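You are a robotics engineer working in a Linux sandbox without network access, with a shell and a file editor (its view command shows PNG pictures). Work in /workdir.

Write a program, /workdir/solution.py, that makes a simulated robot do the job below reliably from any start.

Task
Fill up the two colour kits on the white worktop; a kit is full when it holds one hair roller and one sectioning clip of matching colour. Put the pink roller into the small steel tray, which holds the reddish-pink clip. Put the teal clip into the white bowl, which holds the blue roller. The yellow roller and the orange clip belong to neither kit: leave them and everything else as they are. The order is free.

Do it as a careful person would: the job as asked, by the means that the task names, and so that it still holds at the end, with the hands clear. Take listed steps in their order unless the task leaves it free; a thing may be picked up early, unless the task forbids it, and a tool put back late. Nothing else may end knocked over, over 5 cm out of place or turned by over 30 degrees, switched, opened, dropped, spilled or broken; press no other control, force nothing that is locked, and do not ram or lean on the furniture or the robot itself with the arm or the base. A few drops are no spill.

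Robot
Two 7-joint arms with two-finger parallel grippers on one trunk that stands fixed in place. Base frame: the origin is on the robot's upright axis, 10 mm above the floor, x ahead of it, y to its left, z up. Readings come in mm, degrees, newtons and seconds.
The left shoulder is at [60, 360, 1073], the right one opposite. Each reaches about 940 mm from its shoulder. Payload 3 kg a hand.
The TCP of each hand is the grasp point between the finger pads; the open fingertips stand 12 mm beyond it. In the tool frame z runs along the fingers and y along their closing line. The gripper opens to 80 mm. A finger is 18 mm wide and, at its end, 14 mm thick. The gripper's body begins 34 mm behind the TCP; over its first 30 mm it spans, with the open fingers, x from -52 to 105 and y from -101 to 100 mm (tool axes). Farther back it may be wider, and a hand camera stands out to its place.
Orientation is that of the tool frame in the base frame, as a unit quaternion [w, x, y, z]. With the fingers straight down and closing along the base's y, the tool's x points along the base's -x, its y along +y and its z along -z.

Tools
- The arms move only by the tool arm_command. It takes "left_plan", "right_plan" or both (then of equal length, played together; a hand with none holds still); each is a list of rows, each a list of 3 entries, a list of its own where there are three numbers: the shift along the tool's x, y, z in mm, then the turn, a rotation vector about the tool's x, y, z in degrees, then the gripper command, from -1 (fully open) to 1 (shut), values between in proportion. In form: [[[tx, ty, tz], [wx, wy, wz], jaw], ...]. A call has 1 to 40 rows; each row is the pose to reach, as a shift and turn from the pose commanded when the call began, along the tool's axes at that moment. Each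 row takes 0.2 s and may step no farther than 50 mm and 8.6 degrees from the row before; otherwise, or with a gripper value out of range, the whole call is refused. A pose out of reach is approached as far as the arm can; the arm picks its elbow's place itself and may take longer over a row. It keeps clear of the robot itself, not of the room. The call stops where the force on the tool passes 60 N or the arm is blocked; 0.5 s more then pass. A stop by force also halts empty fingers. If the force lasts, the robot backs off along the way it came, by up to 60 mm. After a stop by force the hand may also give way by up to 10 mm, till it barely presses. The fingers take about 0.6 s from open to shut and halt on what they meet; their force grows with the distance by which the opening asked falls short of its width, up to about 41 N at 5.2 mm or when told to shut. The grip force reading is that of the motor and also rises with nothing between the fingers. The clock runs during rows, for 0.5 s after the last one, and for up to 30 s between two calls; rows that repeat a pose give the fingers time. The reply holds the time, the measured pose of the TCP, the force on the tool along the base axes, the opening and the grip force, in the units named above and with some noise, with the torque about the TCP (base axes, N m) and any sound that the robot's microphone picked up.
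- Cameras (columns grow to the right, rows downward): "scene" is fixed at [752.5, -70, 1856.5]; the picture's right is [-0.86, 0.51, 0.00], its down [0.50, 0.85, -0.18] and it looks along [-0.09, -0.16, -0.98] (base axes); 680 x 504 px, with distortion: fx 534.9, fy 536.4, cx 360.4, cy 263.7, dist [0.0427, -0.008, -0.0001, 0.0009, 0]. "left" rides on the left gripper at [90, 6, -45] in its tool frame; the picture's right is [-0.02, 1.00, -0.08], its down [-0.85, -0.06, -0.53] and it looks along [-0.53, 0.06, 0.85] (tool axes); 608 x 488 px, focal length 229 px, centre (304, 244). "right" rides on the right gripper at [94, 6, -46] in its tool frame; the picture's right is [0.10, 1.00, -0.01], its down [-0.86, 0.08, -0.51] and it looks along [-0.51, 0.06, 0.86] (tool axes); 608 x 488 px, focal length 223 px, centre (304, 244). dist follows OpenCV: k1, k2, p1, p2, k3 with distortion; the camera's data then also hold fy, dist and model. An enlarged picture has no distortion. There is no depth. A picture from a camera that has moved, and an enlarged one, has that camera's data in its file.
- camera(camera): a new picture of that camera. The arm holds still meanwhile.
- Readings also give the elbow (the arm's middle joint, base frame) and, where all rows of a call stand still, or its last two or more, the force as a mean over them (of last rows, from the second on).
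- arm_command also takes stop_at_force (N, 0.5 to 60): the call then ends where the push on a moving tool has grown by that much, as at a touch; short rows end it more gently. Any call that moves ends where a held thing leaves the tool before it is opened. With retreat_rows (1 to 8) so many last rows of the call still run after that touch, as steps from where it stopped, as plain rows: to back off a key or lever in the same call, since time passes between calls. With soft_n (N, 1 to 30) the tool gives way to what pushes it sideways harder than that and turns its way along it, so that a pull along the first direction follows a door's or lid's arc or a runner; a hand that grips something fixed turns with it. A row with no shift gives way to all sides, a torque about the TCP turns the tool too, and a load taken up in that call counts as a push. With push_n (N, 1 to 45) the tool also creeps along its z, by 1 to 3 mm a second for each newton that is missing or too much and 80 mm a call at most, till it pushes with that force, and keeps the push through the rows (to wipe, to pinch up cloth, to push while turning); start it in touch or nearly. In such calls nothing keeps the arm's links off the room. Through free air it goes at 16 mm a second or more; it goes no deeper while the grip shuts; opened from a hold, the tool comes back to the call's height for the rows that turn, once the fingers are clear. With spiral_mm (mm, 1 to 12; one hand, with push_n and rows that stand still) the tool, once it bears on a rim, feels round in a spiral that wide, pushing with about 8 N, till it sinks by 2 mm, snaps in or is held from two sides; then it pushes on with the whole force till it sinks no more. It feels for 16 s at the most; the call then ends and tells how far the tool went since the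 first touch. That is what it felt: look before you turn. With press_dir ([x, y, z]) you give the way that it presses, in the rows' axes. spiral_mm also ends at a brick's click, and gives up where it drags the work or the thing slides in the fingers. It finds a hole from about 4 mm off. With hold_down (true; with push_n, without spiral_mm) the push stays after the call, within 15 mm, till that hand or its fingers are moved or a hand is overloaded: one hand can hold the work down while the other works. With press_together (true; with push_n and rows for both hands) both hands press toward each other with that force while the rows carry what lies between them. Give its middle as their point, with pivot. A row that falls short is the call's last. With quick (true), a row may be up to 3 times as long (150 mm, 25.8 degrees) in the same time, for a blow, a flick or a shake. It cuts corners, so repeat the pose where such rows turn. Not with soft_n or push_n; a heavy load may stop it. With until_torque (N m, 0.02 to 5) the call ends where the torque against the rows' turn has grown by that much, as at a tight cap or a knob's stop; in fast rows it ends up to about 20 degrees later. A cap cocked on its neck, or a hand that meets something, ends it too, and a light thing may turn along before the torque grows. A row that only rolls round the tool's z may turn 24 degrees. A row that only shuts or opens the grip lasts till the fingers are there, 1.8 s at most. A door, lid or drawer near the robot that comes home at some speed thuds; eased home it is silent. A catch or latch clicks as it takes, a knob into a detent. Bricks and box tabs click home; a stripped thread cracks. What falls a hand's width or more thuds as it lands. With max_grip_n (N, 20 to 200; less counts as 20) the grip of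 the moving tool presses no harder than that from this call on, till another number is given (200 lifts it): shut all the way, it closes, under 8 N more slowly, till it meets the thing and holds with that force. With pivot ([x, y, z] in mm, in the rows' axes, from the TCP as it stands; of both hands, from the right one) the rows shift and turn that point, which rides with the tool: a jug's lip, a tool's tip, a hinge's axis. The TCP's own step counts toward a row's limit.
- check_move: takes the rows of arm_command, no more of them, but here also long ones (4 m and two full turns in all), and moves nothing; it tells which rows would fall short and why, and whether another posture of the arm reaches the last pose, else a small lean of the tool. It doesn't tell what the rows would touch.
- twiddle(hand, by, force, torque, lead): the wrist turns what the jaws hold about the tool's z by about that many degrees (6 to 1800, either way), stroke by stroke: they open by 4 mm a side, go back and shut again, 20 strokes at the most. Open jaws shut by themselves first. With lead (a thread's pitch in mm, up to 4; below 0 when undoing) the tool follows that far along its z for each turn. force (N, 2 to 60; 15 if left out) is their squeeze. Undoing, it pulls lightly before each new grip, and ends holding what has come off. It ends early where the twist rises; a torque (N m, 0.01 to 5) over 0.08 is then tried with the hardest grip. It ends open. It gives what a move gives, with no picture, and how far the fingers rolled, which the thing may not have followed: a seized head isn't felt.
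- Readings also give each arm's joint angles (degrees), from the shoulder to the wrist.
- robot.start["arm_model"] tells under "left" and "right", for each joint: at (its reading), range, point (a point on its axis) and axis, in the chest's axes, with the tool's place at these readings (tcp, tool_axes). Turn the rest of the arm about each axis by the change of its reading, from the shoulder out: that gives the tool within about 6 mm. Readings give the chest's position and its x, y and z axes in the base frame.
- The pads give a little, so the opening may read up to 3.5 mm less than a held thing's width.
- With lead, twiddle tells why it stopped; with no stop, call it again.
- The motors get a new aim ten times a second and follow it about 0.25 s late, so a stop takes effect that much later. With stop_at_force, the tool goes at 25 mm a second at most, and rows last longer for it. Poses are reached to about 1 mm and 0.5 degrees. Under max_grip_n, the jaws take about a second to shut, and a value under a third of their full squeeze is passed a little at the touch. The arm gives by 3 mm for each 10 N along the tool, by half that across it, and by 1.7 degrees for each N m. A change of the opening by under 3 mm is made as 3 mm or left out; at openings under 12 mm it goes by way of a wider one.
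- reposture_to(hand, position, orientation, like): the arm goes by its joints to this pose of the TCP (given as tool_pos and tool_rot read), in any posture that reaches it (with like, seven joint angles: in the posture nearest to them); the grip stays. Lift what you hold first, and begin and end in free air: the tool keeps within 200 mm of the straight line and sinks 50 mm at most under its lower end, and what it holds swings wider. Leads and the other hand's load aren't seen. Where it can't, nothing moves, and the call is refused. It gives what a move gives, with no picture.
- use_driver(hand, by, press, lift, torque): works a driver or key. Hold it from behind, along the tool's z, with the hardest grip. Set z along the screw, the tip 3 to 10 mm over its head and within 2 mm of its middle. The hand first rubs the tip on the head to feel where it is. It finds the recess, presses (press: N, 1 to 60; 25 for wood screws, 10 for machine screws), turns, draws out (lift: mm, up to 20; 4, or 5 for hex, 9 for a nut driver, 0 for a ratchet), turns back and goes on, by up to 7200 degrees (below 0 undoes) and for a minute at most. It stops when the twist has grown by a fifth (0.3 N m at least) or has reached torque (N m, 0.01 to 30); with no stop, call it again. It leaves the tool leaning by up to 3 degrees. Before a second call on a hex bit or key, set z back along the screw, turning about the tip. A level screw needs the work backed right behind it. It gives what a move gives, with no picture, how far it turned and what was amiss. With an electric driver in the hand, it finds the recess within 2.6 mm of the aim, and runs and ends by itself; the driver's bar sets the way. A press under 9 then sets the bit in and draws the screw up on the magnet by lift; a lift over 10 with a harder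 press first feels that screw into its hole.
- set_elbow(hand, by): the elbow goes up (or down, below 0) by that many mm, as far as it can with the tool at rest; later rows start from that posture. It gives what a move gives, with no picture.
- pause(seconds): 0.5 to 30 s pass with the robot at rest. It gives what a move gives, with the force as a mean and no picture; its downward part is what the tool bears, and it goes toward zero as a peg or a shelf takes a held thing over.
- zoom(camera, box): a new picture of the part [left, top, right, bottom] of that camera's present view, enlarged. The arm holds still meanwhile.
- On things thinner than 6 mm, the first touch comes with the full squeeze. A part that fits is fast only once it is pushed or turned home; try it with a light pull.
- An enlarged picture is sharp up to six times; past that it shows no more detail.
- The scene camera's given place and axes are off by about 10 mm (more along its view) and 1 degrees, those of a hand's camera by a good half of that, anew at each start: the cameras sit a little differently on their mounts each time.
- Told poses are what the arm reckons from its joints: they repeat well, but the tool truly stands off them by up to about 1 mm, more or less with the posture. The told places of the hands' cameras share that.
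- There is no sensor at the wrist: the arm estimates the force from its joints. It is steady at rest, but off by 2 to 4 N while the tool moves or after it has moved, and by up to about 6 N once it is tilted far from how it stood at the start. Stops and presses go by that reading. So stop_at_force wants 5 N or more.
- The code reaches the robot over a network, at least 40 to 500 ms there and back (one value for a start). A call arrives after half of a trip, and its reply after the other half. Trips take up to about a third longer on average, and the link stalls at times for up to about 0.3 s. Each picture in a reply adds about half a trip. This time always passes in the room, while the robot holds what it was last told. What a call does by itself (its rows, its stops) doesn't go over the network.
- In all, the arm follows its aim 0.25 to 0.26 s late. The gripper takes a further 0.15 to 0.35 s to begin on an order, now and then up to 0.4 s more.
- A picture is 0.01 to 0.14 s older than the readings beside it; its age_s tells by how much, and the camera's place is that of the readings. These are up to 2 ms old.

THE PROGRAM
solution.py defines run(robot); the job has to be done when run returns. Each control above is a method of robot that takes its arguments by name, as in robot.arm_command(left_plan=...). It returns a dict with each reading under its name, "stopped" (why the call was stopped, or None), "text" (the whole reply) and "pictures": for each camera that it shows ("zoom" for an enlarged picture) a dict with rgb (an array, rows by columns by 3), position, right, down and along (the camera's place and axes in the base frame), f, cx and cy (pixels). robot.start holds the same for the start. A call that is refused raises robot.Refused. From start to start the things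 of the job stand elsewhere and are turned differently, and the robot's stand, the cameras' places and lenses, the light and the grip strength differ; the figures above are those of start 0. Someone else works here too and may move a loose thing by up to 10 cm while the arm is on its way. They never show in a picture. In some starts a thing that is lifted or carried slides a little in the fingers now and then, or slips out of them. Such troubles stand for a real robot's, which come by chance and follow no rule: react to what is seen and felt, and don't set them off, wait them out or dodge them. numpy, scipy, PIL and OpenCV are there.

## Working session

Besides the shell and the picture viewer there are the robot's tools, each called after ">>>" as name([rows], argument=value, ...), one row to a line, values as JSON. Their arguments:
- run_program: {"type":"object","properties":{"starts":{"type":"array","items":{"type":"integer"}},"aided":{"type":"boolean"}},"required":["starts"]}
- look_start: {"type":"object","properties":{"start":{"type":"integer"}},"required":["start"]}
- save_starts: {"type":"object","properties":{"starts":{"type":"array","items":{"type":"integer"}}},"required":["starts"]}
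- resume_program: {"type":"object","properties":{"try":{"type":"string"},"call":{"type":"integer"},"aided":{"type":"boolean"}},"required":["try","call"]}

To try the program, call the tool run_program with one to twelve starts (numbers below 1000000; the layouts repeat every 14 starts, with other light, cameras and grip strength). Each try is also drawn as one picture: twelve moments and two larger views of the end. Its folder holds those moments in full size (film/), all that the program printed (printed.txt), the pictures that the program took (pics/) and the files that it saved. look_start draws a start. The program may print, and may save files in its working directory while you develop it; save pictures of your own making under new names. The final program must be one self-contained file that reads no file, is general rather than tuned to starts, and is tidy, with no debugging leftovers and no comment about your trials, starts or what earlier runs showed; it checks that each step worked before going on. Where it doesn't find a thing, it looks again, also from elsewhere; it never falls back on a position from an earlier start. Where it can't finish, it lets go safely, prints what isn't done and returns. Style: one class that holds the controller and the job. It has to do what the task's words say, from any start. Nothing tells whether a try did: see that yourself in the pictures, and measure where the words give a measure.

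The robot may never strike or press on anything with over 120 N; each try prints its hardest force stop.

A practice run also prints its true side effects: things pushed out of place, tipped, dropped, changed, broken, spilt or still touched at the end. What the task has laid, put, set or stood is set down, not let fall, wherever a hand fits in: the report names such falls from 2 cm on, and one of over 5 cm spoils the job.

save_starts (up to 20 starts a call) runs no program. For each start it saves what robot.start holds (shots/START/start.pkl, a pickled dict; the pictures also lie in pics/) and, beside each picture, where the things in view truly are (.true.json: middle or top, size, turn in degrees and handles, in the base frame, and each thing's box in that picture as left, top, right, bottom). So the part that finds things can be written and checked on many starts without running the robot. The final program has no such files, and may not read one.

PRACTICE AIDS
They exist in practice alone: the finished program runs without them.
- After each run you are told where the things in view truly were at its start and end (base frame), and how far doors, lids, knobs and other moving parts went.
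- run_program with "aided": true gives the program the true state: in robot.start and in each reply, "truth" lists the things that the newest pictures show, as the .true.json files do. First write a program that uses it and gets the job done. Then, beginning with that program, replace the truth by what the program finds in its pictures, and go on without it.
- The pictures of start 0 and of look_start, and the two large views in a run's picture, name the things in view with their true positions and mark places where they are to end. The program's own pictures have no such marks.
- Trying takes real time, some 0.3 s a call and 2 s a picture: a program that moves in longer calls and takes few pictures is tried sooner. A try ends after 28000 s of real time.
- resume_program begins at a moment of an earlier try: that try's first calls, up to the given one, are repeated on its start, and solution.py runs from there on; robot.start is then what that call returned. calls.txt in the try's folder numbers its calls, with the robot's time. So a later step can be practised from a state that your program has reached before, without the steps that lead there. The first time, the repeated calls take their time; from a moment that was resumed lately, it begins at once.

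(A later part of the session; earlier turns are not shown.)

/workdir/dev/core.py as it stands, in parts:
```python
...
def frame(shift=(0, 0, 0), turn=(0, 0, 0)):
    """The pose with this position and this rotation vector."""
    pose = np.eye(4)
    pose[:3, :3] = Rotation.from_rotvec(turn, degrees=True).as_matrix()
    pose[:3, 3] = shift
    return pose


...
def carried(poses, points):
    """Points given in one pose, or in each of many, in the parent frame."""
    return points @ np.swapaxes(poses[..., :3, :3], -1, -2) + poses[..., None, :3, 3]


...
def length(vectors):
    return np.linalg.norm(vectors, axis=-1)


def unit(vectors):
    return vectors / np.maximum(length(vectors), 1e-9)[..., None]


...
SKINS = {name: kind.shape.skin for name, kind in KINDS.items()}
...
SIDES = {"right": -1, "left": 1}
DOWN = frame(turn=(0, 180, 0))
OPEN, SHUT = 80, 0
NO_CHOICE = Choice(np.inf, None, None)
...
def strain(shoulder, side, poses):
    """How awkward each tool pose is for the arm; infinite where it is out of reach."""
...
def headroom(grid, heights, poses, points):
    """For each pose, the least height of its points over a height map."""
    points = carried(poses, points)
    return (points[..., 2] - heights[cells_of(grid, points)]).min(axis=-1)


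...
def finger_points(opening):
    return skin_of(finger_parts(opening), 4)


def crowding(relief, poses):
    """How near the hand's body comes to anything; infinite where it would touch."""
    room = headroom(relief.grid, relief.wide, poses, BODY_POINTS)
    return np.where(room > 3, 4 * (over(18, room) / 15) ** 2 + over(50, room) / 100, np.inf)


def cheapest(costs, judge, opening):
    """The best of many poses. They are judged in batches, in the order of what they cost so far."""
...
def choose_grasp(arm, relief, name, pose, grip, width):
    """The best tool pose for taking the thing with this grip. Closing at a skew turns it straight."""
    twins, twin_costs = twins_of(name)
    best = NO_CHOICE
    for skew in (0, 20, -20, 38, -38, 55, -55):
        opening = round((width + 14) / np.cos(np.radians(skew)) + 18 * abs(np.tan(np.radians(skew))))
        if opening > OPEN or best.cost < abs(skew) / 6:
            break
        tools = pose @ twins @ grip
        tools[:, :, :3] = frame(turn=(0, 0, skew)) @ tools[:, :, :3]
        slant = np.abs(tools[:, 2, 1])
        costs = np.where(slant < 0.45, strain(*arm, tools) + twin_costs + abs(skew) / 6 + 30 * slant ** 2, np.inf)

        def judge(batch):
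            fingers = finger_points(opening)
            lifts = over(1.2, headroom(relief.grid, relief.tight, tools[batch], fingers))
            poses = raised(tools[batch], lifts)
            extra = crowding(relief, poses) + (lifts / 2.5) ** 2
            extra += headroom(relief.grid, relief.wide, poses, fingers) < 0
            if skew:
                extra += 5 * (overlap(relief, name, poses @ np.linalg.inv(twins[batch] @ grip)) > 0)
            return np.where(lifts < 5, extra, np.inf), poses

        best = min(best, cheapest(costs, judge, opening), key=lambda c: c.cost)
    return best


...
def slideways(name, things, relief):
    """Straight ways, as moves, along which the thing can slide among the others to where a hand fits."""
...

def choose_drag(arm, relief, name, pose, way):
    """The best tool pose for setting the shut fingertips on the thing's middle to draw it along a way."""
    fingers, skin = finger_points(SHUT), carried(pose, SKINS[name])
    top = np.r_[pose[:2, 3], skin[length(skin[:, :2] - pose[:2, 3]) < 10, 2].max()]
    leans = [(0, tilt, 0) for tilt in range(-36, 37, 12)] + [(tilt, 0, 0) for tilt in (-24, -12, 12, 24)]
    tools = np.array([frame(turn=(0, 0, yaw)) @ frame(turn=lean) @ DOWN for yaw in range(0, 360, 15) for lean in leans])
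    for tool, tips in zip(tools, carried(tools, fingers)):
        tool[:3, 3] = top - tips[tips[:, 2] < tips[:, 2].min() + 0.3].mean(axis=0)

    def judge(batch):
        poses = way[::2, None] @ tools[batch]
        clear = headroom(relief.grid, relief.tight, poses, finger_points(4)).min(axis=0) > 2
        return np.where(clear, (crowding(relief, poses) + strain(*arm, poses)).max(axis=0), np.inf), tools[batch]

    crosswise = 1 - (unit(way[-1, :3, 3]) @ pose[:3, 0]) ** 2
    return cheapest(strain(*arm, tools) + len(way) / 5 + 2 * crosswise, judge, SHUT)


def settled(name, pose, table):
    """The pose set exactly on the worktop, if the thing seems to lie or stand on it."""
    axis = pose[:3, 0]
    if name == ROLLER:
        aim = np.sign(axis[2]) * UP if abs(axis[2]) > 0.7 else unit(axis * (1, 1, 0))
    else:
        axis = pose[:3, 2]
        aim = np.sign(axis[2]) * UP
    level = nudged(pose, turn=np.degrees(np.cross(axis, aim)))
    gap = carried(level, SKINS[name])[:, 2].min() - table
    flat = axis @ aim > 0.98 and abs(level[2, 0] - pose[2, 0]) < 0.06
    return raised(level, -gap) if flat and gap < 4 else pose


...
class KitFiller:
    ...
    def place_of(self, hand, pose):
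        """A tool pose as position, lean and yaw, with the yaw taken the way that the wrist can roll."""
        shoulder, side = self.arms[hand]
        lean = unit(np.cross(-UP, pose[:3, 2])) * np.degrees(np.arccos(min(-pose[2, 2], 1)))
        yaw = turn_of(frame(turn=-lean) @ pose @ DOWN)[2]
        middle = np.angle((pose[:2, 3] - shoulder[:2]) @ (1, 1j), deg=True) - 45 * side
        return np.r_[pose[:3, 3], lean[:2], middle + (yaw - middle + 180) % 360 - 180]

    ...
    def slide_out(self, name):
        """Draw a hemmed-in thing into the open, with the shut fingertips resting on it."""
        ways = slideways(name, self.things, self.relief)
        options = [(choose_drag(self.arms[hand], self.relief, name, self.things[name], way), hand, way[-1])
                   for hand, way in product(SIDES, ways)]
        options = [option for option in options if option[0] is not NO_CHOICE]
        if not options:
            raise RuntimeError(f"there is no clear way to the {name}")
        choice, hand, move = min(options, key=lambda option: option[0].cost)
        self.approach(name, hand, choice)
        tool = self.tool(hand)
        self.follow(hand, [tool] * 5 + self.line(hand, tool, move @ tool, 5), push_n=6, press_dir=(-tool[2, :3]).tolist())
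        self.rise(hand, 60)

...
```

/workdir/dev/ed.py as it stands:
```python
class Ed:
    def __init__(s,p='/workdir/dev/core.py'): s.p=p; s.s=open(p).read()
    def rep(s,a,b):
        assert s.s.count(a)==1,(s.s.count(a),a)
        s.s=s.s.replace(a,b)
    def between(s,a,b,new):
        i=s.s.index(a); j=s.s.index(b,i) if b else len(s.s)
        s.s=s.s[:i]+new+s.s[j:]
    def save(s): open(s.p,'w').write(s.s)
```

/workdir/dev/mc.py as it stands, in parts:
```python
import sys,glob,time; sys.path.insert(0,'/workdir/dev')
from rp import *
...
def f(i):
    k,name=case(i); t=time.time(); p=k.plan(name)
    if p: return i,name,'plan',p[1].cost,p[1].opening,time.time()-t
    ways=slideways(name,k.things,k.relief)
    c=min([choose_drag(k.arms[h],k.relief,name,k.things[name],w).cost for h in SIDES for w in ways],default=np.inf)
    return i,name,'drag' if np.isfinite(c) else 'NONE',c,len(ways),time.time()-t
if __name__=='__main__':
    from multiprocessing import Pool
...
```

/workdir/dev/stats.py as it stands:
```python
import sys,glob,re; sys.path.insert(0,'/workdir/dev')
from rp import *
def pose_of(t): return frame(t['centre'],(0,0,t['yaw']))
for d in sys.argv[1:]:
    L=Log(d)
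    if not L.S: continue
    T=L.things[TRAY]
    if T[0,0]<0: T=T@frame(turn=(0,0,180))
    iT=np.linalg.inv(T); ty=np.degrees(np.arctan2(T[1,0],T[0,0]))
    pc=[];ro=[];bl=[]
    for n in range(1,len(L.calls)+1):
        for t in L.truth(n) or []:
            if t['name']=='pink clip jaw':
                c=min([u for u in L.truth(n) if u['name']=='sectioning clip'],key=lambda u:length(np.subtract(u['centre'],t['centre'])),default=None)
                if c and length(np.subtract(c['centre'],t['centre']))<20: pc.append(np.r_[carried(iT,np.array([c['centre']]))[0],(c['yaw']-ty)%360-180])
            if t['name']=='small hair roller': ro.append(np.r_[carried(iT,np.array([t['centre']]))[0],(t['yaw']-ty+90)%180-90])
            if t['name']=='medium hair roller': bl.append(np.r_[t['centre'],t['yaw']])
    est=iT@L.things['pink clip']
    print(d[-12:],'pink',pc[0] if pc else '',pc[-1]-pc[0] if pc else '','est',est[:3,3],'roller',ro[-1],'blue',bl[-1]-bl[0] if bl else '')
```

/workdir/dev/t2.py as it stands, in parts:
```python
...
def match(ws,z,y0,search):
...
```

View /tmp/o.png

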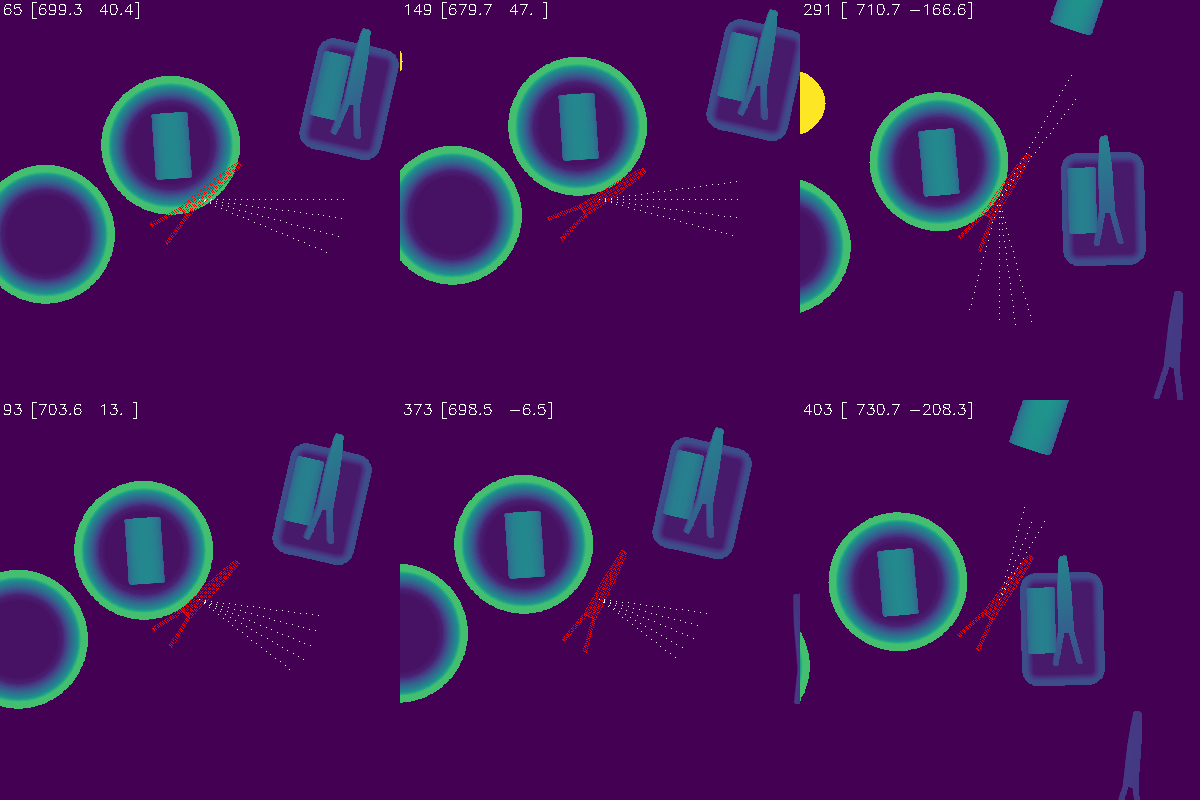

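```bash
cd /workdir && cat > /tmp/e.py <<'E'
import sys; sys.path.insert(0,'/workdir/dev')
from ed import Ed
e=Ed()
e.between("def choose_drag","def settled",'''def presses_on(name, pose, relief):
    """Tool poses that set the shut fingertips on the thing, clear of all else, and where on it they press."""
    fingers, skin = finger_points(SHUT), carried(pose, SKINS[name])
    tools = np.array([frame(turn=(0, 0, yaw)) @ frame(turn=(roll, tilt, 0)) @ DOWN for yaw, roll, tilt
                      in product(range(0, 360, 15), range(-20, 21, 10), range(-40, 41, 10))])
    for tool, tips in zip(tools, carried(tools, fingers)):
        tool[:3, 3] = -tips[tips[:, 2] < tips[:, 2].min() + 0.3].mean(axis=0)
    presses, spots = [], []
    for share in (-0.75, -0.4, 0, 0.5):
        spot = pose[:3, 3] + share * SKINS[name][:, 0].max() * pose[:3, 0]
        spot[2] = skin[length(skin[:, :2] - spot[:2]) < 10, 2].max()
        poses = frame(spot) @ tools
        poses = poses[fingertips_clear(relief, poses) & np.isfinite(crowding(relief, poses))]
        presses.extend(poses)
        spots.extend([spot[:2] - pose[:2, 3]] * len(poses))
    return np.reshape(presses, (-1, 4, 4)), np.reshape(spots, (-1, 2))


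def fingertips_clear(relief, poses):
    return headroom(relief.grid, relief.tight, poses, finger_points(4)) > 2


def choose_drag(arm, relief, pose, presses, way):
    """The best press for drawing the thing along a way: lengthwise, and at or ahead of its middle."""
    (tools, spots), heading = presses, unit(way[-1, :2, 3])

    def judge(batch):
        poses = way[::2, None] @ tools[batch]
        costs = np.where(fingertips_clear(relief, poses), crowding(relief, poses) + strain(*arm, poses), np.inf)
        return costs.max(axis=0), tools[batch]

    crosswise = 1 - (heading @ pose[:2, 0]) ** 2
    on_corner = np.abs(tools[:, 2, :2]).min(axis=1) > 0.05
    lever = (1.3 * length(spots) - spots @ heading) / 8
    return cheapest(strain(*arm, tools) + len(way) / 5 + 2 * crosswise + 2 * on_corner + lever, judge, SHUT)


''')
e.rep("(0, 20, -20, 38, -38, 55, -55)","(0, 20, -20, 38, -38)")
e.between("        ways = slideways(","        options = [option for",'''        pose = self.things[name]
        presses = presses_on(name, pose, self.relief)
        options = [(choose_drag(self.arms[hand], self.relief, pose, presses, way), hand, way[-1])
                   for hand, way in product(SIDES, slideways(name, self.things, self.relief))]
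''')
e.save()
m=Ed('/workdir/dev/mc.py')
m.between("    c=min([choose_drag","if __name__",'''    pr=presses_on(name,k.things[name],k.relief)
    c,h,w=min([(choose_drag(k.arms[h],k.relief,k.things[name],pr,w),h,w) for h in SIDES for w in ways],default=(NO_CHOICE,0,0),key=lambda o:o[0].cost)
    return i,name,'drag' if np.isfinite(c.cost) else 'NONE',c.cost,'%d ways %d presses %s'%(len(ways),len(pr[0]),c.pose is not None and (k.place_of(h,c.pose)-[*k.things[name][:3,3],0,0,0],w[-1,:2,3])),time.time()-t
''')
m.save()
E
python3 /tmp/e.py; export OMP_NUM_THREADS=1 OPENBLAS_NUM_THREADS=1; python3 dev/mc.py "[65,149,291,93,373,403,112,123]+[i for i in range(448,1400) if i%14 in (9,11) and i//14%2==0]"
```

```text
Counter({('teal clip', 'plan'): 61, ('teal clip', 'drag'): 10, ('teal clip', 'NONE'): 5})
costly [(403, 21, 47), (513, 6, 26), (737, 6, 26), (821, 9, 47), (905, 10, 26), (935, 6, 26), (1017, 10, 47), (1045, 7, 47), (1073, 10, 47), (1101, 7, 34)]
65 9 teal clip NONE inf 4 ways 0 presses False 2s
149 9 teal clip drag 16.4 4 ways 12 presses (array([ -13.9,   30.6,   25.2,   20. ,  -30. , -180. ]), array([ -35.7, -133.3])) 2s
291 11 teal clip NONE inf 6 ways 0 presses False 2s
93 9 teal clip drag 12.6 5 ways 26 presses (array([ 29.4, -23.8,  20.2,  19.3,  -5.2,  75. ]), array([ -15.7, -119. ])) 2s
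373 9 teal clip drag 6.1 5 ways 423 presses (array([   3.1,    3.1,   20.8,   14.1,  -14.1, -135. ]), array([-58.4, -76.2])) 2s
112 0 teal clip drag 2.5 20 ways 784 presses (array([ 0. ,  0. , 18.4,  0. , -0. ,  0. ]), array([-15.,  26.])) 2s
123 11 teal clip drag 3.4 9 ways 529 presses (array([  3.1,   3.1,  20.8,  14.1, -14.1,  45. ]), array([-60.,   0.])) 2s
599 11 teal clip drag 6.5 6 ways 257 presses (array([-20.1,  15.9,  20.9,  14.1, -14.1,  45. ]), array([-98.7,  57. ])) 2s
683 11 teal clip drag 7.4 5 ways 133 presses (array([ 34.5, -12.9,  19.2,  10. ,  -0. , -90. ]), array([ 88.3, -51. ])) 2s
877 9 teal clip NONE inf 0 ways 537 presses False 2s
933 9 teal clip NONE inf 4 ways 0 presses False 2s
991 11 teal clip drag 4.4 8 ways 214 presses (array([-20.1,   6.6,  22.6,  14.1, -14.1, 135. ]), array([-72.,   0.])) 2s
1215 11 teal clip drag 6.9 7 ways 32 presses (array([ -23.9,   12.7,   21.5,   10.4,  -38.6, -165. ]), array([-94.2,  39. ])) 2s
1271 11 teal clip NONE inf 8 ways 0 presses False 2s
1325 9 teal clip drag 9.0 6 ways 76 presses (array([  11.6,  -17.9,   21.3,   28.3,  -28.3, -135. ]), array([ -29.5, -110.1])) 2s
```

```bash
cd /workdir && sed -i 's/for share in (-0.75, -0.4, 0, 0.5):/for share in (-0.9, -0.65, -0.35, 0, 0.5):/' dev/core.py && cat dev/core.py dev/tail.py > solution.py && rm -rf runs/002* runs/003* runs/004* && cat > dev/brief.py <<'E'
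import sys,re,glob
for d in sys.argv[1:]:
    o=[]
    for l in open(d+'/notes.txt'):
        m=re.match(r' *[\d.]+ (fit|fit_rims|find) (pink roller|teal clip|steel tray|white bowl).* score ([\d.]+) w ([\d.]+)( \| err \[(.*?)\])?',l)
        if m:
            e=[float(x) for x in m[6].split()] if m[6] else [0]
            if 'rims' in m[1]: e=e[:2]
            o.append('%s%s/%.0f'%(m[2].split()[1][0].upper() if m[1]=='find' else m[2].split()[1][0],m[3][2:] if m[3]<'1' else '99',sum(x*x for x in e)**.5))
        elif 'likeness' in l: o.append('L'+l.split()[2])
        elif ' ! ' in l: o.append('[!'+l.split('!')[1].strip()[:60]+']')
        elif 'stopped in row' in l: o.append('[stop '+l.split('hand): ')[1][:25]+']')
        elif re.match(r' *[\d.]+ plan',l): o.append('\n   plan '+l.split()[2][0]+l.split()[4])
        elif '> lower' in l: o.append('v')
        elif '> put_back' in l or '> slide_out' in l: o.append(l.split()[2])
    print(d[5:],' '.join(o))
E
```

```text
(no output)
```

>>> run_program(starts=[14,16,18,19,22,23,24,26], aided=true)

```text
start 14: the program ran to its end; ended at 238 s after 143 calls; force stops 0; side effects: none; picture: runs/017_start14/film.png
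truly, at the start (base frame, mm): small hair roller middle [776.0, -294.0, 932.0], turned -161.0 degrees; pin tray middle [772.0, -179.0, 910.0], turned 158.0 degrees; sectioning clip middle [646.0, -206.0, 907.0], turned -119.0 degrees; tint bowl middle [810.0, -32.0, 930.0], turned -168.0 degrees; orange clip jaw middle [634.0, -289.0, 907.0], turned to -0.0 degrees (shut 0.0, open 32.0); sectioning clip middle [635.0, -301.0, 907.0], turned 177.0 degrees; teal clip jaw middle [636.0, -201.0, 907.0], turned to -0.0 degrees (shut 0.0, open 32.0); tint bowl middle [716.0, 102.0, 930.0], turned 177.0 degrees; hair grip middle [756.0, -201.0, 905.0], turned 158.0 degrees; hair grip middle [766.0, -177.0, 905.0], turned 163.0 degrees; sectioning clip middle [787.0, -193.0, 921.0], turned 159.0 degrees; pink clip jaw middle [790.0, -182.0, 920.0], turned to -0.0 degrees (shut 0.0, open 32.0); lid middle [891.0, 92.0, 1053.0], turned -150.0 degrees; hair grip middle [782.0, -170.0, 905.0], turned 158.0 degrees; hair grip middle [776.0, -153.0, 905.0], turned 153.0 degrees
truly, at the end (base frame, mm): small hair roller middle [780.0, -158.0, 919.0], turned -22.0 degrees; pin tray middle [772.0, -179.0, 910.0], turned 158.0 degrees; sectioning clip middle [818.0, -30.0, 946.0], turned -104.0 degrees; tint bowl middle [810.0, -32.0, 930.0], turned -168.0 degrees; sectioning clip middle [635.0, -301.0, 907.0], turned 177.0 degrees; orange clip jaw middle [634.0, -289.0, 907.0], turned to -0.0 degrees (shut 0.0, open 32.0)
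truly, parts that move: orange clip jaw turns from 0 (shut) to 32 (open) degrees: -0 at the start, -0 to -0 on the way, -0 at the end; teal clip jaw turns from 0 (shut) to 32 (open) degrees: -0 at the start, -0 to -0 on the way, -0 at the end; pink clip jaw turns from 0 (shut) to 32 (open) degrees: -0 at the start, -0 to -0 on the way, -0 at the end; kitchen scale tare button slides from 0 (shut) to 2 (open) mm: -0 at the start, -0 to -0 on the way, -0 at the end

start 16: the program ran to its end; ended at 310 s after 180 calls; force stops 0; side effects: none; picture: runs/017_start16/film.png
truly, at the start (base frame, mm): small hair roller middle [585.0, 11.0, 940.0], turned 114.0 degrees; pin tray middle [734.0, -42.0, 918.0], turned 169.0 degrees; sectioning clip middle [599.0, -105.0, 915.0], turned 68.0 degrees; tint bowl middle [739.0, 108.0, 939.0], turned -163.0 degrees; sectioning clip middle [611.0, -186.0, 915.0], turned -173.0 degrees; orange clip jaw middle [609.0, -175.0, 915.0], turned to -0.0 degrees (shut 0.0, open 32.0); tint bowl middle [621.0, 225.0, 939.0], turned -173.0 degrees; lid middle [796.0, 314.0, 1061.0], turned -133.0 degrees; teal clip jaw middle [610.0, -108.0, 915.0], turned to -0.0 degrees (shut 0.0, open 32.0); hair grip middle [723.0, -66.0, 913.0], turned 169.0 degrees; medium hair roller middle [739.0, 108.0, 930.0], turned -163.0 degrees; sectioning clip middle [752.0, -54.0, 929.0], turned 170.0 degrees; pink clip jaw middle [753.0, -42.0, 929.0], turned to -0.0 degrees (shut 0.0, open 32.0); hair grip middle [737.0, -56.0, 913.0], turned 164.0 degrees; hair grip middle [728.0, -41.0, 913.0], turned 174.0 degrees; developer bottle middle [796.0, 314.0, 987.0], turned -133.0 degrees
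truly, at the end (base frame, mm): small hair roller middle [745.0, -23.0, 927.0], turned 165.0 degrees; pin tray middle [734.0, -41.0, 918.0], turned 169.0 degrees; sectioning clip middle [736.0, 102.0, 954.0], turned 105.0 degrees; tint bowl middle [739.0, 108.0, 939.0], turned -163.0 degrees; kitchen scale tare button middle [599.0, 515.0, 928.0], slid to -0.0 (shut 0.0, open 2.0); tint brush middle [564.0, 371.0, 911.0], turned -146.0 degrees; tint bowl middle [621.0, 225.0, 939.0], turned -173.0 degrees; kitchen scale middle [678.0, 579.0, 917.0], turned -83.0 degrees; sectioning clip middle [611.0, -186.0, 915.0], turned -173.0 degrees; orange clip jaw middle [609.0, -175.0, 915.0], turned to -0.0 degrees (shut 0.0, open 32.0); lid middle [796.0, 314.0, 1061.0], turned -133.0 degrees
truly, parts that move: orange clip jaw turns from 0 (shut) to 32 (open) degrees: -0 at the start, -0 to -0 on the way, -0 at the end; teal clip jaw turns from 0 (shut) to 32 (open) degrees: -0 at the start, -0 to -0 on the way, -0 at the end; pink clip jaw turns from 0 (shut) to 32 (open) degrees: -0 at the start, -0 to -0 on the way, -0 at the end; kitchen scale tare button slides from 0 (shut) to 2 (open) mm: -0 at the start, -0 to -0 on the way, -0 at the end
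Looking again: the teal clip is not seen where it was.

start 18: the program ran to its end; ended at 236 s after 145 calls; force stops 0; side effects: none; picture: runs/017_start18/film.png
truly, at the start (base frame, mm): small hair roller middle [768.0, -106.0, 946.0], turned -176.0 degrees; pin tray middle [799.0, -8.0, 924.0], turned -169.0 degrees; sectioning clip middle [557.0, 266.0, 921.0], turned -147.0 degrees; tint bowl middle [812.0, 124.0, 945.0], turned -180.0 degrees; teal clip jaw middle [550.0, 275.0, 921.0], turned to -0.0 degrees (shut 0.0, open 32.0); sectioning clip middle [654.0, -128.0, 921.0], turned -179.0 degrees; orange clip jaw middle [652.0, -117.0, 921.0], turned to -0.0 degrees (shut 0.0, open 32.0); tint bowl middle [704.0, 280.0, 945.0], turned -179.0 degrees; lid middle [833.0, 380.0, 1067.0], turned -110.0 degrees; tint brush middle [667.0, 402.0, 917.0], turned -174.0 degrees; hair grip middle [797.0, -35.0, 919.0], turned -169.0 degrees; sectioning clip middle [819.0, -14.0, 935.0], turned -168.0 degrees; hair grip middle [807.0, -20.0, 919.0], turned -174.0 degrees; hair grip middle [792.0, -10.0, 919.0], turned -164.0 degrees; pink clip jaw middle [816.0, -3.0, 935.0], turned to -0.0 degrees (shut 0.0, open 32.0); hair grip middle [801.0, 5.0, 919.0], turned -169.0 degrees
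truly, at the end (base frame, mm): small hair roller middle [797.0, 11.0, 932.0], turned 7.0 degrees; pin tray middle [799.0, -8.0, 924.0], turned -169.0 degrees; sectioning clip middle [809.0, 121.0, 960.0], turned 104.0 degrees; tint bowl middle [812.0, 124.0, 945.0], turned -180.0 degrees; tint brush middle [667.0, 402.0, 917.0], turned -174.0 degrees; kitchen scale tare button middle [711.0, 514.0, 934.0], slid to -0.0 (shut 0.0, open 2.0); tint bowl middle [704.0, 280.0, 945.0], turned -179.0 degrees; lid middle [833.0, 380.0, 1067.0], turned -110.0 degrees
truly, parts that move: teal clip jaw turns from 0 (shut) to 32 (open) degrees: -0 at the start, -0 to -0 on the way, -0 at the end; orange clip jaw turns from 0 (shut) to 32 (open) degrees: -0 at the start, -0 to -0 on the way, -0 at the end; pink clip jaw turns from 0 (shut) to 32 (open) degrees: -0 at the start, -0 to -0 on the way, -0 at the end; kitchen scale tare button slides from 0 (shut) to 2 (open) mm: -0 at the start, -0 to -0 on the way, -0 at the end

start 19: the program ran to its end; ended at 298 s after 146 calls; force stops 0; side effects: none; picture: runs/017_start19/film.png
truly, at the start (base frame, mm): small hair roller middle [762.0, -138.0, 941.0], turned 32.0 degrees; pin tray middle [749.0, -65.0, 919.0], turned -158.0 degrees; sectioning clip middle [629.0, 11.0, 916.0], turned 74.0 degrees; tint bowl middle [735.0, 113.0, 940.0], turned -172.0 degrees; lid middle [776.0, 249.0, 1062.0], turned -39.0 degrees; tint bowl middle [634.0, 258.0, 940.0], turned -176.0 degrees; developer bottle middle [776.0, 249.0, 988.0], turned -39.0 degrees; medium hair roller middle [735.0, 113.0, 931.0], turned -172.0 degrees; teal clip jaw middle [640.0, 9.0, 916.0], turned to -0.0 degrees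 (shut 0.0, open 32.0); sectioning clip middle [603.0, -151.0, 916.0], turned -176.0 degrees; orange clip jaw middle [601.0, -140.0, 916.0], turned to -0.0 degrees (shut 0.0, open 32.0); hair grip middle [733.0, -43.0, 914.0], turned -163.0 degrees; tint brush middle [651.0, 417.0, 912.0], turned -178.0 degrees; large hair roller middle [870.0, 82.0, 931.0], turned 137.0 degrees; pink clip jaw middle [765.0, -56.0, 930.0], turned to -0.0 degrees (shut 0.0, open 32.0); hair grip middle [749.0, -51.0, 914.0], turned -158.0 degrees
truly, at the end (base frame, mm): small hair roller middle [745.0, -43.0, 927.0], turned 18.0 degrees; pin tray middle [749.0, -65.0, 919.0], turned -158.0 degrees; sectioning clip middle [741.0, 117.0, 955.0], turned -61.0 degrees; tint bowl middle [735.0, 113.0, 940.0], turned -172.0 degrees; kitchen scale tare button middle [553.0, 641.0, 929.0], slid to -0.0 (shut 0.0, open 2.0); tint bowl middle [634.0, 258.0, 940.0], turned -176.0 degrees; tint brush middle [651.0, 417.0, 912.0], turned -178.0 degrees; kitchen scale middle [653.0, 619.0, 918.0], turned -135.0 degrees; lid middle [776.0, 249.0, 1062.0], turned -39.0 degrees; sectioning clip middle [603.0, -151.0, 916.0], turned -176.0 degrees; orange clip jaw middle [601.0, -140.0, 916.0], turned to -0.0 degrees (shut 0.0, open 32.0)
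truly, parts that move: teal clip jaw turns from 0 (shut) to 32 (open) degrees: -0 at the start, -0 to -0 on the way, -0 at the end; orange clip jaw turns from 0 (shut) to 32 (open) degrees: -0 at the start, -0 to -0 on the way, -0 at the end; pink clip jaw turns from 0 (shut) to 32 (open) degrees: -0 at the start, -0 to -0 on the way, -0 at the end; kitchen scale tare button slides from 0 (shut) to 2 (open) mm: -0 at the start, -0 to -0 on the way, -0 at the end

start 22: the program ran to its end; ended at 234 s after 146 calls; force stops 0; side effects: none; picture: runs/017_start22/film.png
truly, at the start (base frame, mm): small hair roller middle [644.0, -117.0, 943.0], turned 89.0 degrees; pin tray middle [779.0, -151.0, 922.0], turned -175.0 degrees; sectioning clip middle [626.0, 4.0, 918.0], turned -160.0 degrees; tint bowl middle [785.0, 27.0, 942.0], turned -178.0 degrees; orange clip jaw middle [649.0, -231.0, 919.0], turned to -0.0 degrees (shut 0.0, open 32.0); sectioning clip middle [650.0, -242.0, 918.0], turned 179.0 degrees; tint bowl middle [717.0, 163.0, 942.0], turned 179.0 degrees; lid middle [839.0, 221.0, 1064.0], turned -108.0 degrees; teal clip jaw middle [621.0, 14.0, 919.0], turned to -0.0 degrees (shut 0.0, open 32.0); developer bottle middle [839.0, 221.0, 991.0], turned -108.0 degrees; tint brush middle [738.0, 286.0, 914.0], turned -156.0 degrees; kitchen scale tare button middle [720.0, 416.0, 931.0], slid to -0.0 (shut 0.0, open 2.0); hair grip middle [775.0, -178.0, 917.0], turned -175.0 degrees; hair grip middle [773.0, -152.0, 917.0], turned -170.0 degrees; hair grip middle [771.0, -126.0, 917.0], turned -180.0 degrees
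truly, at the end (base frame, mm): small hair roller middle [789.0, -132.0, 931.0], turned 3.0 degrees; pin tray middle [779.0, -151.0, 922.0], turned -175.0 degrees; sectioning clip middle [784.0, 24.0, 957.0], turned 120.0 degrees; tint bowl middle [785.0, 27.0, 942.0], turned -178.0 degrees; kitchen scale tare button middle [720.0, 416.0, 931.0], slid to -0.0 (shut 0.0, open 2.0); sectioning clip middle [650.0, -242.0, 918.0], turned 179.0 degrees; orange clip jaw middle [649.0, -231.0, 919.0], turned to -0.0 degrees (shut 0.0, open 32.0)
truly, parts that move: orange clip jaw turns from 0 (shut) to 32 (open) degrees: -0 at the start, -0 to -0 on the way, -0 at the end; teal clip jaw turns from 0 (shut) to 32 (open) degrees: -0 at the start, -0 to -0 on the way, -0 at the end; kitchen scale tare button slides from 0 (shut) to 2 (open) mm: -0 at the start, -0 to -0 on the way, -0 at the end; pink clip jaw turns from 0 (shut) to 32 (open) degrees: -0 at the start, -0 to -0 on the way, -0 at the end

start 23: the program ran to its end; ended at 319 s after 181 calls; force stops 0; side effects: none; picture: runs/017_start23/film.png
truly, at the start (base frame, mm): small hair roller middle [625.0, -152.0, 941.0], turned -60.0 degrees; pin tray middle [799.0, -109.0, 919.0], turned 167.0 degrees; sectioning clip middle [627.0, 15.0, 916.0], turned 137.0 degrees; tint bowl middle [752.0, 69.0, 940.0], turned -176.0 degrees; tint bowl middle [664.0, 194.0, 940.0], turned -174.0 degrees; lid middle [819.0, 278.0, 1062.0], turned -45.0 degrees; tint brush middle [619.0, 318.0, 912.0], turned 174.0 degrees; sectioning clip middle [649.0, -217.0, 916.0], turned -174.0 degrees; orange clip jaw middle [647.0, -205.0, 916.0], turned to -0.0 degrees (shut 0.0, open 32.0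); teal clip jaw middle [634.0, 24.0, 916.0], turned to -0.0 degrees (shut 0.0, open 32.0); developer bottle middle [819.0, 278.0, 988.0], turned -45.0 degrees; medium hair roller middle [752.0, 69.0, 931.0], turned -176.0 degrees; kitchen scale tare button middle [663.0, 523.0, 928.0], slid to -0.0 (shut 0.0, open 2.0)
truly, at the end (base frame, mm): small hair roller middle [811.0, -92.0, 927.0], turned -15.0 degrees; pin tray middle [799.0, -109.0, 919.0], turned 167.0 degrees; sectioning clip middle [747.0, 67.0, 955.0], turned 90.0 degrees; tint bowl middle [752.0, 69.0, 940.0], turned -176.0 degrees; tint brush middle [619.0, 318.0, 912.0], turned 174.0 degrees; sectioning clip middle [649.0, -217.0, 916.0], turned -174.0 degrees; orange clip jaw middle [647.0, -205.0, 916.0], turned to -0.0 degrees (shut 0.0, open 32.0); tint bowl middle [664.0, 194.0, 940.0], turned -174.0 degrees
truly, parts that move: orange clip jaw turns from 0 (shut) to 32 (open) degrees: -0 at the start, -0 to -0 on the way, -0 at the end; teal clip jaw turns from 0 (shut) to 32 (open) degrees: -0 at the start, -0 to -0 on the way, -0 at the end; kitchen scale tare button slides from 0 (shut) to 2 (open) mm: -0 at the start, -0 to -0 on the way, -0 at the end; pink clip jaw turns from 0 (shut) to 32 (open) degrees: -0 at the start, -0 to -0 on the way, -0 at the end
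Looking again: the teal clip is not seen where it was.

start 24: the program ran to its end; ended at 234 s after 144 calls; force stops 0; side effects: none; picture: runs/017_start24/film.png
truly, at the start (base frame, mm): small hair roller middle [574.0, -350.0, 933.0], turned -58.0 degrees; pin tray middle [850.0, -193.0, 929.0], turned 172.0 degrees; sectioning clip middle [582.0, -246.0, 926.0], turned 111.0 degrees; tint bowl middle [844.0, -49.0, 949.0], turned 174.0 degrees; teal clip jaw middle [592.0, -240.0, 926.0], turned to -0.0 degrees (shut 0.0, open 32.0); tint bowl middle [767.0, 116.0, 949.0], turned 177.0 degrees
truly, at the end (base frame, mm): small hair roller middle [864.0, -176.0, 938.0], turned -11.0 degrees; pin tray middle [850.0, -193.0, 929.0], turned 172.0 degrees; sectioning clip middle [855.0, -50.0, 964.0], turned -118.0 degrees; tint bowl middle [844.0, -49.0, 949.0], turned 174.0 degrees; kitchen scale tare button middle [678.0, 383.0, 938.0], slid to -0.0 (shut 0.0, open 2.0); sectioning clip middle [686.0, -287.0, 926.0], turned 177.0 degrees; orange clip jaw middle [685.0, -275.0, 926.0], turned to -0.0 degrees (shut 0.0, open 32.0); kitchen scale middle [756.0, 449.0, 928.0], turned -83.0 degrees
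truly, parts that move: teal clip jaw turns from 0 (shut) to 32 (open) degrees: -0 at the start, -0 to -0 on the way, -0 at the end; orange clip jaw turns from 0 (shut) to 32 (open) degrees: -0 at the start, -0 to -0 on the way, -0 at the end; kitchen scale tare button slides from 0 (shut) to 2 (open) mm: -0 at the start, -0 to -0 on the way, -0 at the end; pink clip jaw turns from 0 (shut) to 32 (open) degrees: -0 at the start, -0 to -0 on the way, -0 at the end

start 26: the program ran to its end; ended at 243 s after 144 calls; force stops 0; side effects: none; picture: runs/017_start26/film.png
truly, at the start (base frame, mm): small hair roller middle [571.0, -51.0, 946.0], turned 153.0 degrees; pin tray middle [846.0, -68.0, 924.0], turned 177.0 degrees; sectioning clip middle [614.0, 295.0, 921.0], turned -7.0 degrees; tint bowl middle [841.0, 92.0, 945.0], turned 171.0 degrees; teal clip jaw middle [614.0, 284.0, 921.0], turned to -0.0 degrees (shut 0.0, open 32.0); sectioning clip middle [706.0, -162.0, 921.0], turned -177.0 degrees; orange clip jaw middle [704.0, -151.0, 921.0], turned to -0.0 degrees (shut 0.0, open 32.0); tint bowl middle [745.0, 247.0, 945.0], turned -177.0 degrees; lid middle [896.0, 314.0, 1067.0], turned -146.0 degrees; kitchen scale tare button middle [744.0, 493.0, 934.0], slid to -0.0 (shut 0.0, open 2.0); tint brush middle [747.0, 379.0, 917.0], turned -164.0 degrees; developer bottle middle [896.0, 314.0, 993.0], turned -146.0 degrees
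truly, at the end (base frame, mm): small hair roller middle [856.0, -46.0, 932.0], turned -3.0 degrees; pin tray middle [846.0, -68.0, 924.0], turned 177.0 degrees; sectioning clip middle [839.0, 97.0, 960.0], turned 45.0 degrees; tint bowl middle [841.0, 92.0, 945.0], turned 171.0 degrees
truly, parts that move: teal clip jaw turns from 0 (shut) to 32 (open) degrees: -0 at the start, -0 to -0 on the way, -0 at the end; orange clip jaw turns from 0 (shut) to 32 (open) degrees: -0 at the start, -0 to -0 on the way, -0 at the end; kitchen scale tare button slides from 0 (shut) to 2 (open) mm: -0 at the start, -0 to -0 on the way, -0 at the end; pink clip jaw turns from 0 (shut) to 32 (open) degrees: -0 at the start, -0 to -0 on the way, -0 at the end
```

```bash
cd /workdir && python3 dev/brief.py runs/017_*; python3 dev/stats.py runs/017_*
```

```text
017_start14 R85/2 C74/1 
   plan r0.6 r77/3 r66/1 v r97/2 r83/1 t56/1 r70/1 v L0.03 L-0.06 R70/2 C74/1 
   plan r0.4 c90/2 c82/2 v c86/2 c90/1 b49/2 c85/1 v L0.00 L0.00 R68/1 C77/2
017_start16 R83/1 C76/1 
   plan l0.6 r97/0 r96/0 v r98/1 r97/1 t53/0 r76/2 v L-0.09 L-0.46 R66/2 C78/1 
   plan l0.2 c13/39 [!locate the teal clip is not seen where it was] R66/3 C79/1 
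   plan l0.2 c85/1 c91/1 v c86/0 c93/2 b76/1 c92/2 v L0.08 L-0.08 R65/5 C82/1
017_start18 R82/1 C81/2 
   plan r0.6 r81/2 r53/2 v r99/1 r98/1 t58/1 r68/2 v L0.08 L0.08 R64/4 C81/2 
   plan l0.0 c91/1 c87/1 v c83/1 c84/1 b53/5 c72/1 v L-0.05 L-0.05 R64/5 C82/2
017_start19 R85/1 C84/1 
   plan l0.9 r89/2 r99/3 v r87/2 r72/2 t55/1 r52/2 v L0.02 L-0.18 R61/2 C80/1 
   plan l0.7 c97/1 c95/1 v c89/1 c91/3 b51/6 c90/2 v L0.36 L0.29 R60/3 C81/1
017_start22 R87/2 C77/2 
   plan r0.6 r78/2 r69/1 v r99/1 r97/2 t52/1 r84/2 v L0.04 L0.13 R62/5 C76/2 
   plan l0.2 c91/1 c89/1 v c89/1 c88/1 b45/5 c92/0 v L-0.04 L-0.08 R61/5 C79/1
017_start23 R86/1 C80/1 
   plan r0.6 r80/2 r63/2 v r89/1 r96/1 t56/1 r84/1 v L0.06 L0.00 R64/5 C78/2 
   plan l7.3 c93/1 c03/44 [!locate the teal clip is not seen where it was] R61/4 C78/2 
   plan l1.6 c93/1 c89/1 v c85/1 c87/1 b65/2 c86/1 v L-0.00 L0.05 R65/3 C80/1
017_start24 R78/2 C67/1 
   plan r1.1 r84/2 r99/2 v r99/4 r88/1 t41/0 r75/2 v L0.01 L-0.36 R76/3 C68/1 
   plan r0.5 c88/1 c97/1 v c71/1 c86/2 b43/5 c86/2 v L0.00 L0.00 R75/2 C83/2
017_start26 R87/2 C80/2 
   plan r0.4 r83/3 r73/2 v r86/2 r85/5 t55/1 r72/3 v L-0.06 L-0.09 R71/3 C81/2 
   plan l0.2 c95/2 c94/2 v c95/2 c76/2 b52/1 c85/4 v L-0.29 L-0.50 R67/3 C74/2
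/017_start14 pink [19.5 -7.4 21.2  1.1] [-0.2 -2.2  0.   0. ] est [17.1 -0.5 23.3] roller [-0.2 22.4 19.2  0.1] blue [0. 0. 0. 0.]
/017_start16 pink [20.  -9.4 20.9  0.8] [-0.2  1.   0.   1. ] est [17.8 -2.2 22.7] roller [ 7.3 19.7 18.9 -4.2] blue [0. 0. 0. 0.]
/017_start18 pink [ 18.9 -10.   20.3   0.6] [0. 0. 0. 1.] est [17.7 -3.  23.5] roller [ 2.3 18.8 17.3 -4.4] blue [0. 0. 0. 0.]
/017_start19 pink [19.2 -9.  20.8  1.1] [0. 0. 0. 1.] est [18.5 -2.3 23.3] roller [ 4.5 21.7 17.8 -3.9] blue [0. 0. 0. 0.]
/017_start22 pink [19.2 -9.6 20.6  0.5] [-1.1 -0.9  0.   1. ] est [17.5 -3.1 24.2] roller [10.9 18.4 19.6 -2.5] blue [0. 0. 0. 0.]
/017_start23 pink [19.6 -8.9 20.3  0.8] [-0.8 -1.2  0.   1. ] est [17.7 -3.1 23. ] roller [ 8.1 19.2 17.3 -2.2] blue [0. 0. 0. 0.]
/017_start24 pink [19.2 -7.3 20.9 -0.4] [ 0.1 -1.   0.   1. ] est [18.3 -2.5 23.8] roller [11.5 19.9 18.9 -3.4] blue [0. 0. 0. 0.]
/017_start26 pink [18.3 -9.7 19.5 -0.1] [-0.9 -2.   0.   4. ] est [16.9 -3.  23. ] roller [ 7.7 21.8 16.5 -0.1] blue [0. 0. 0. 0.]
```

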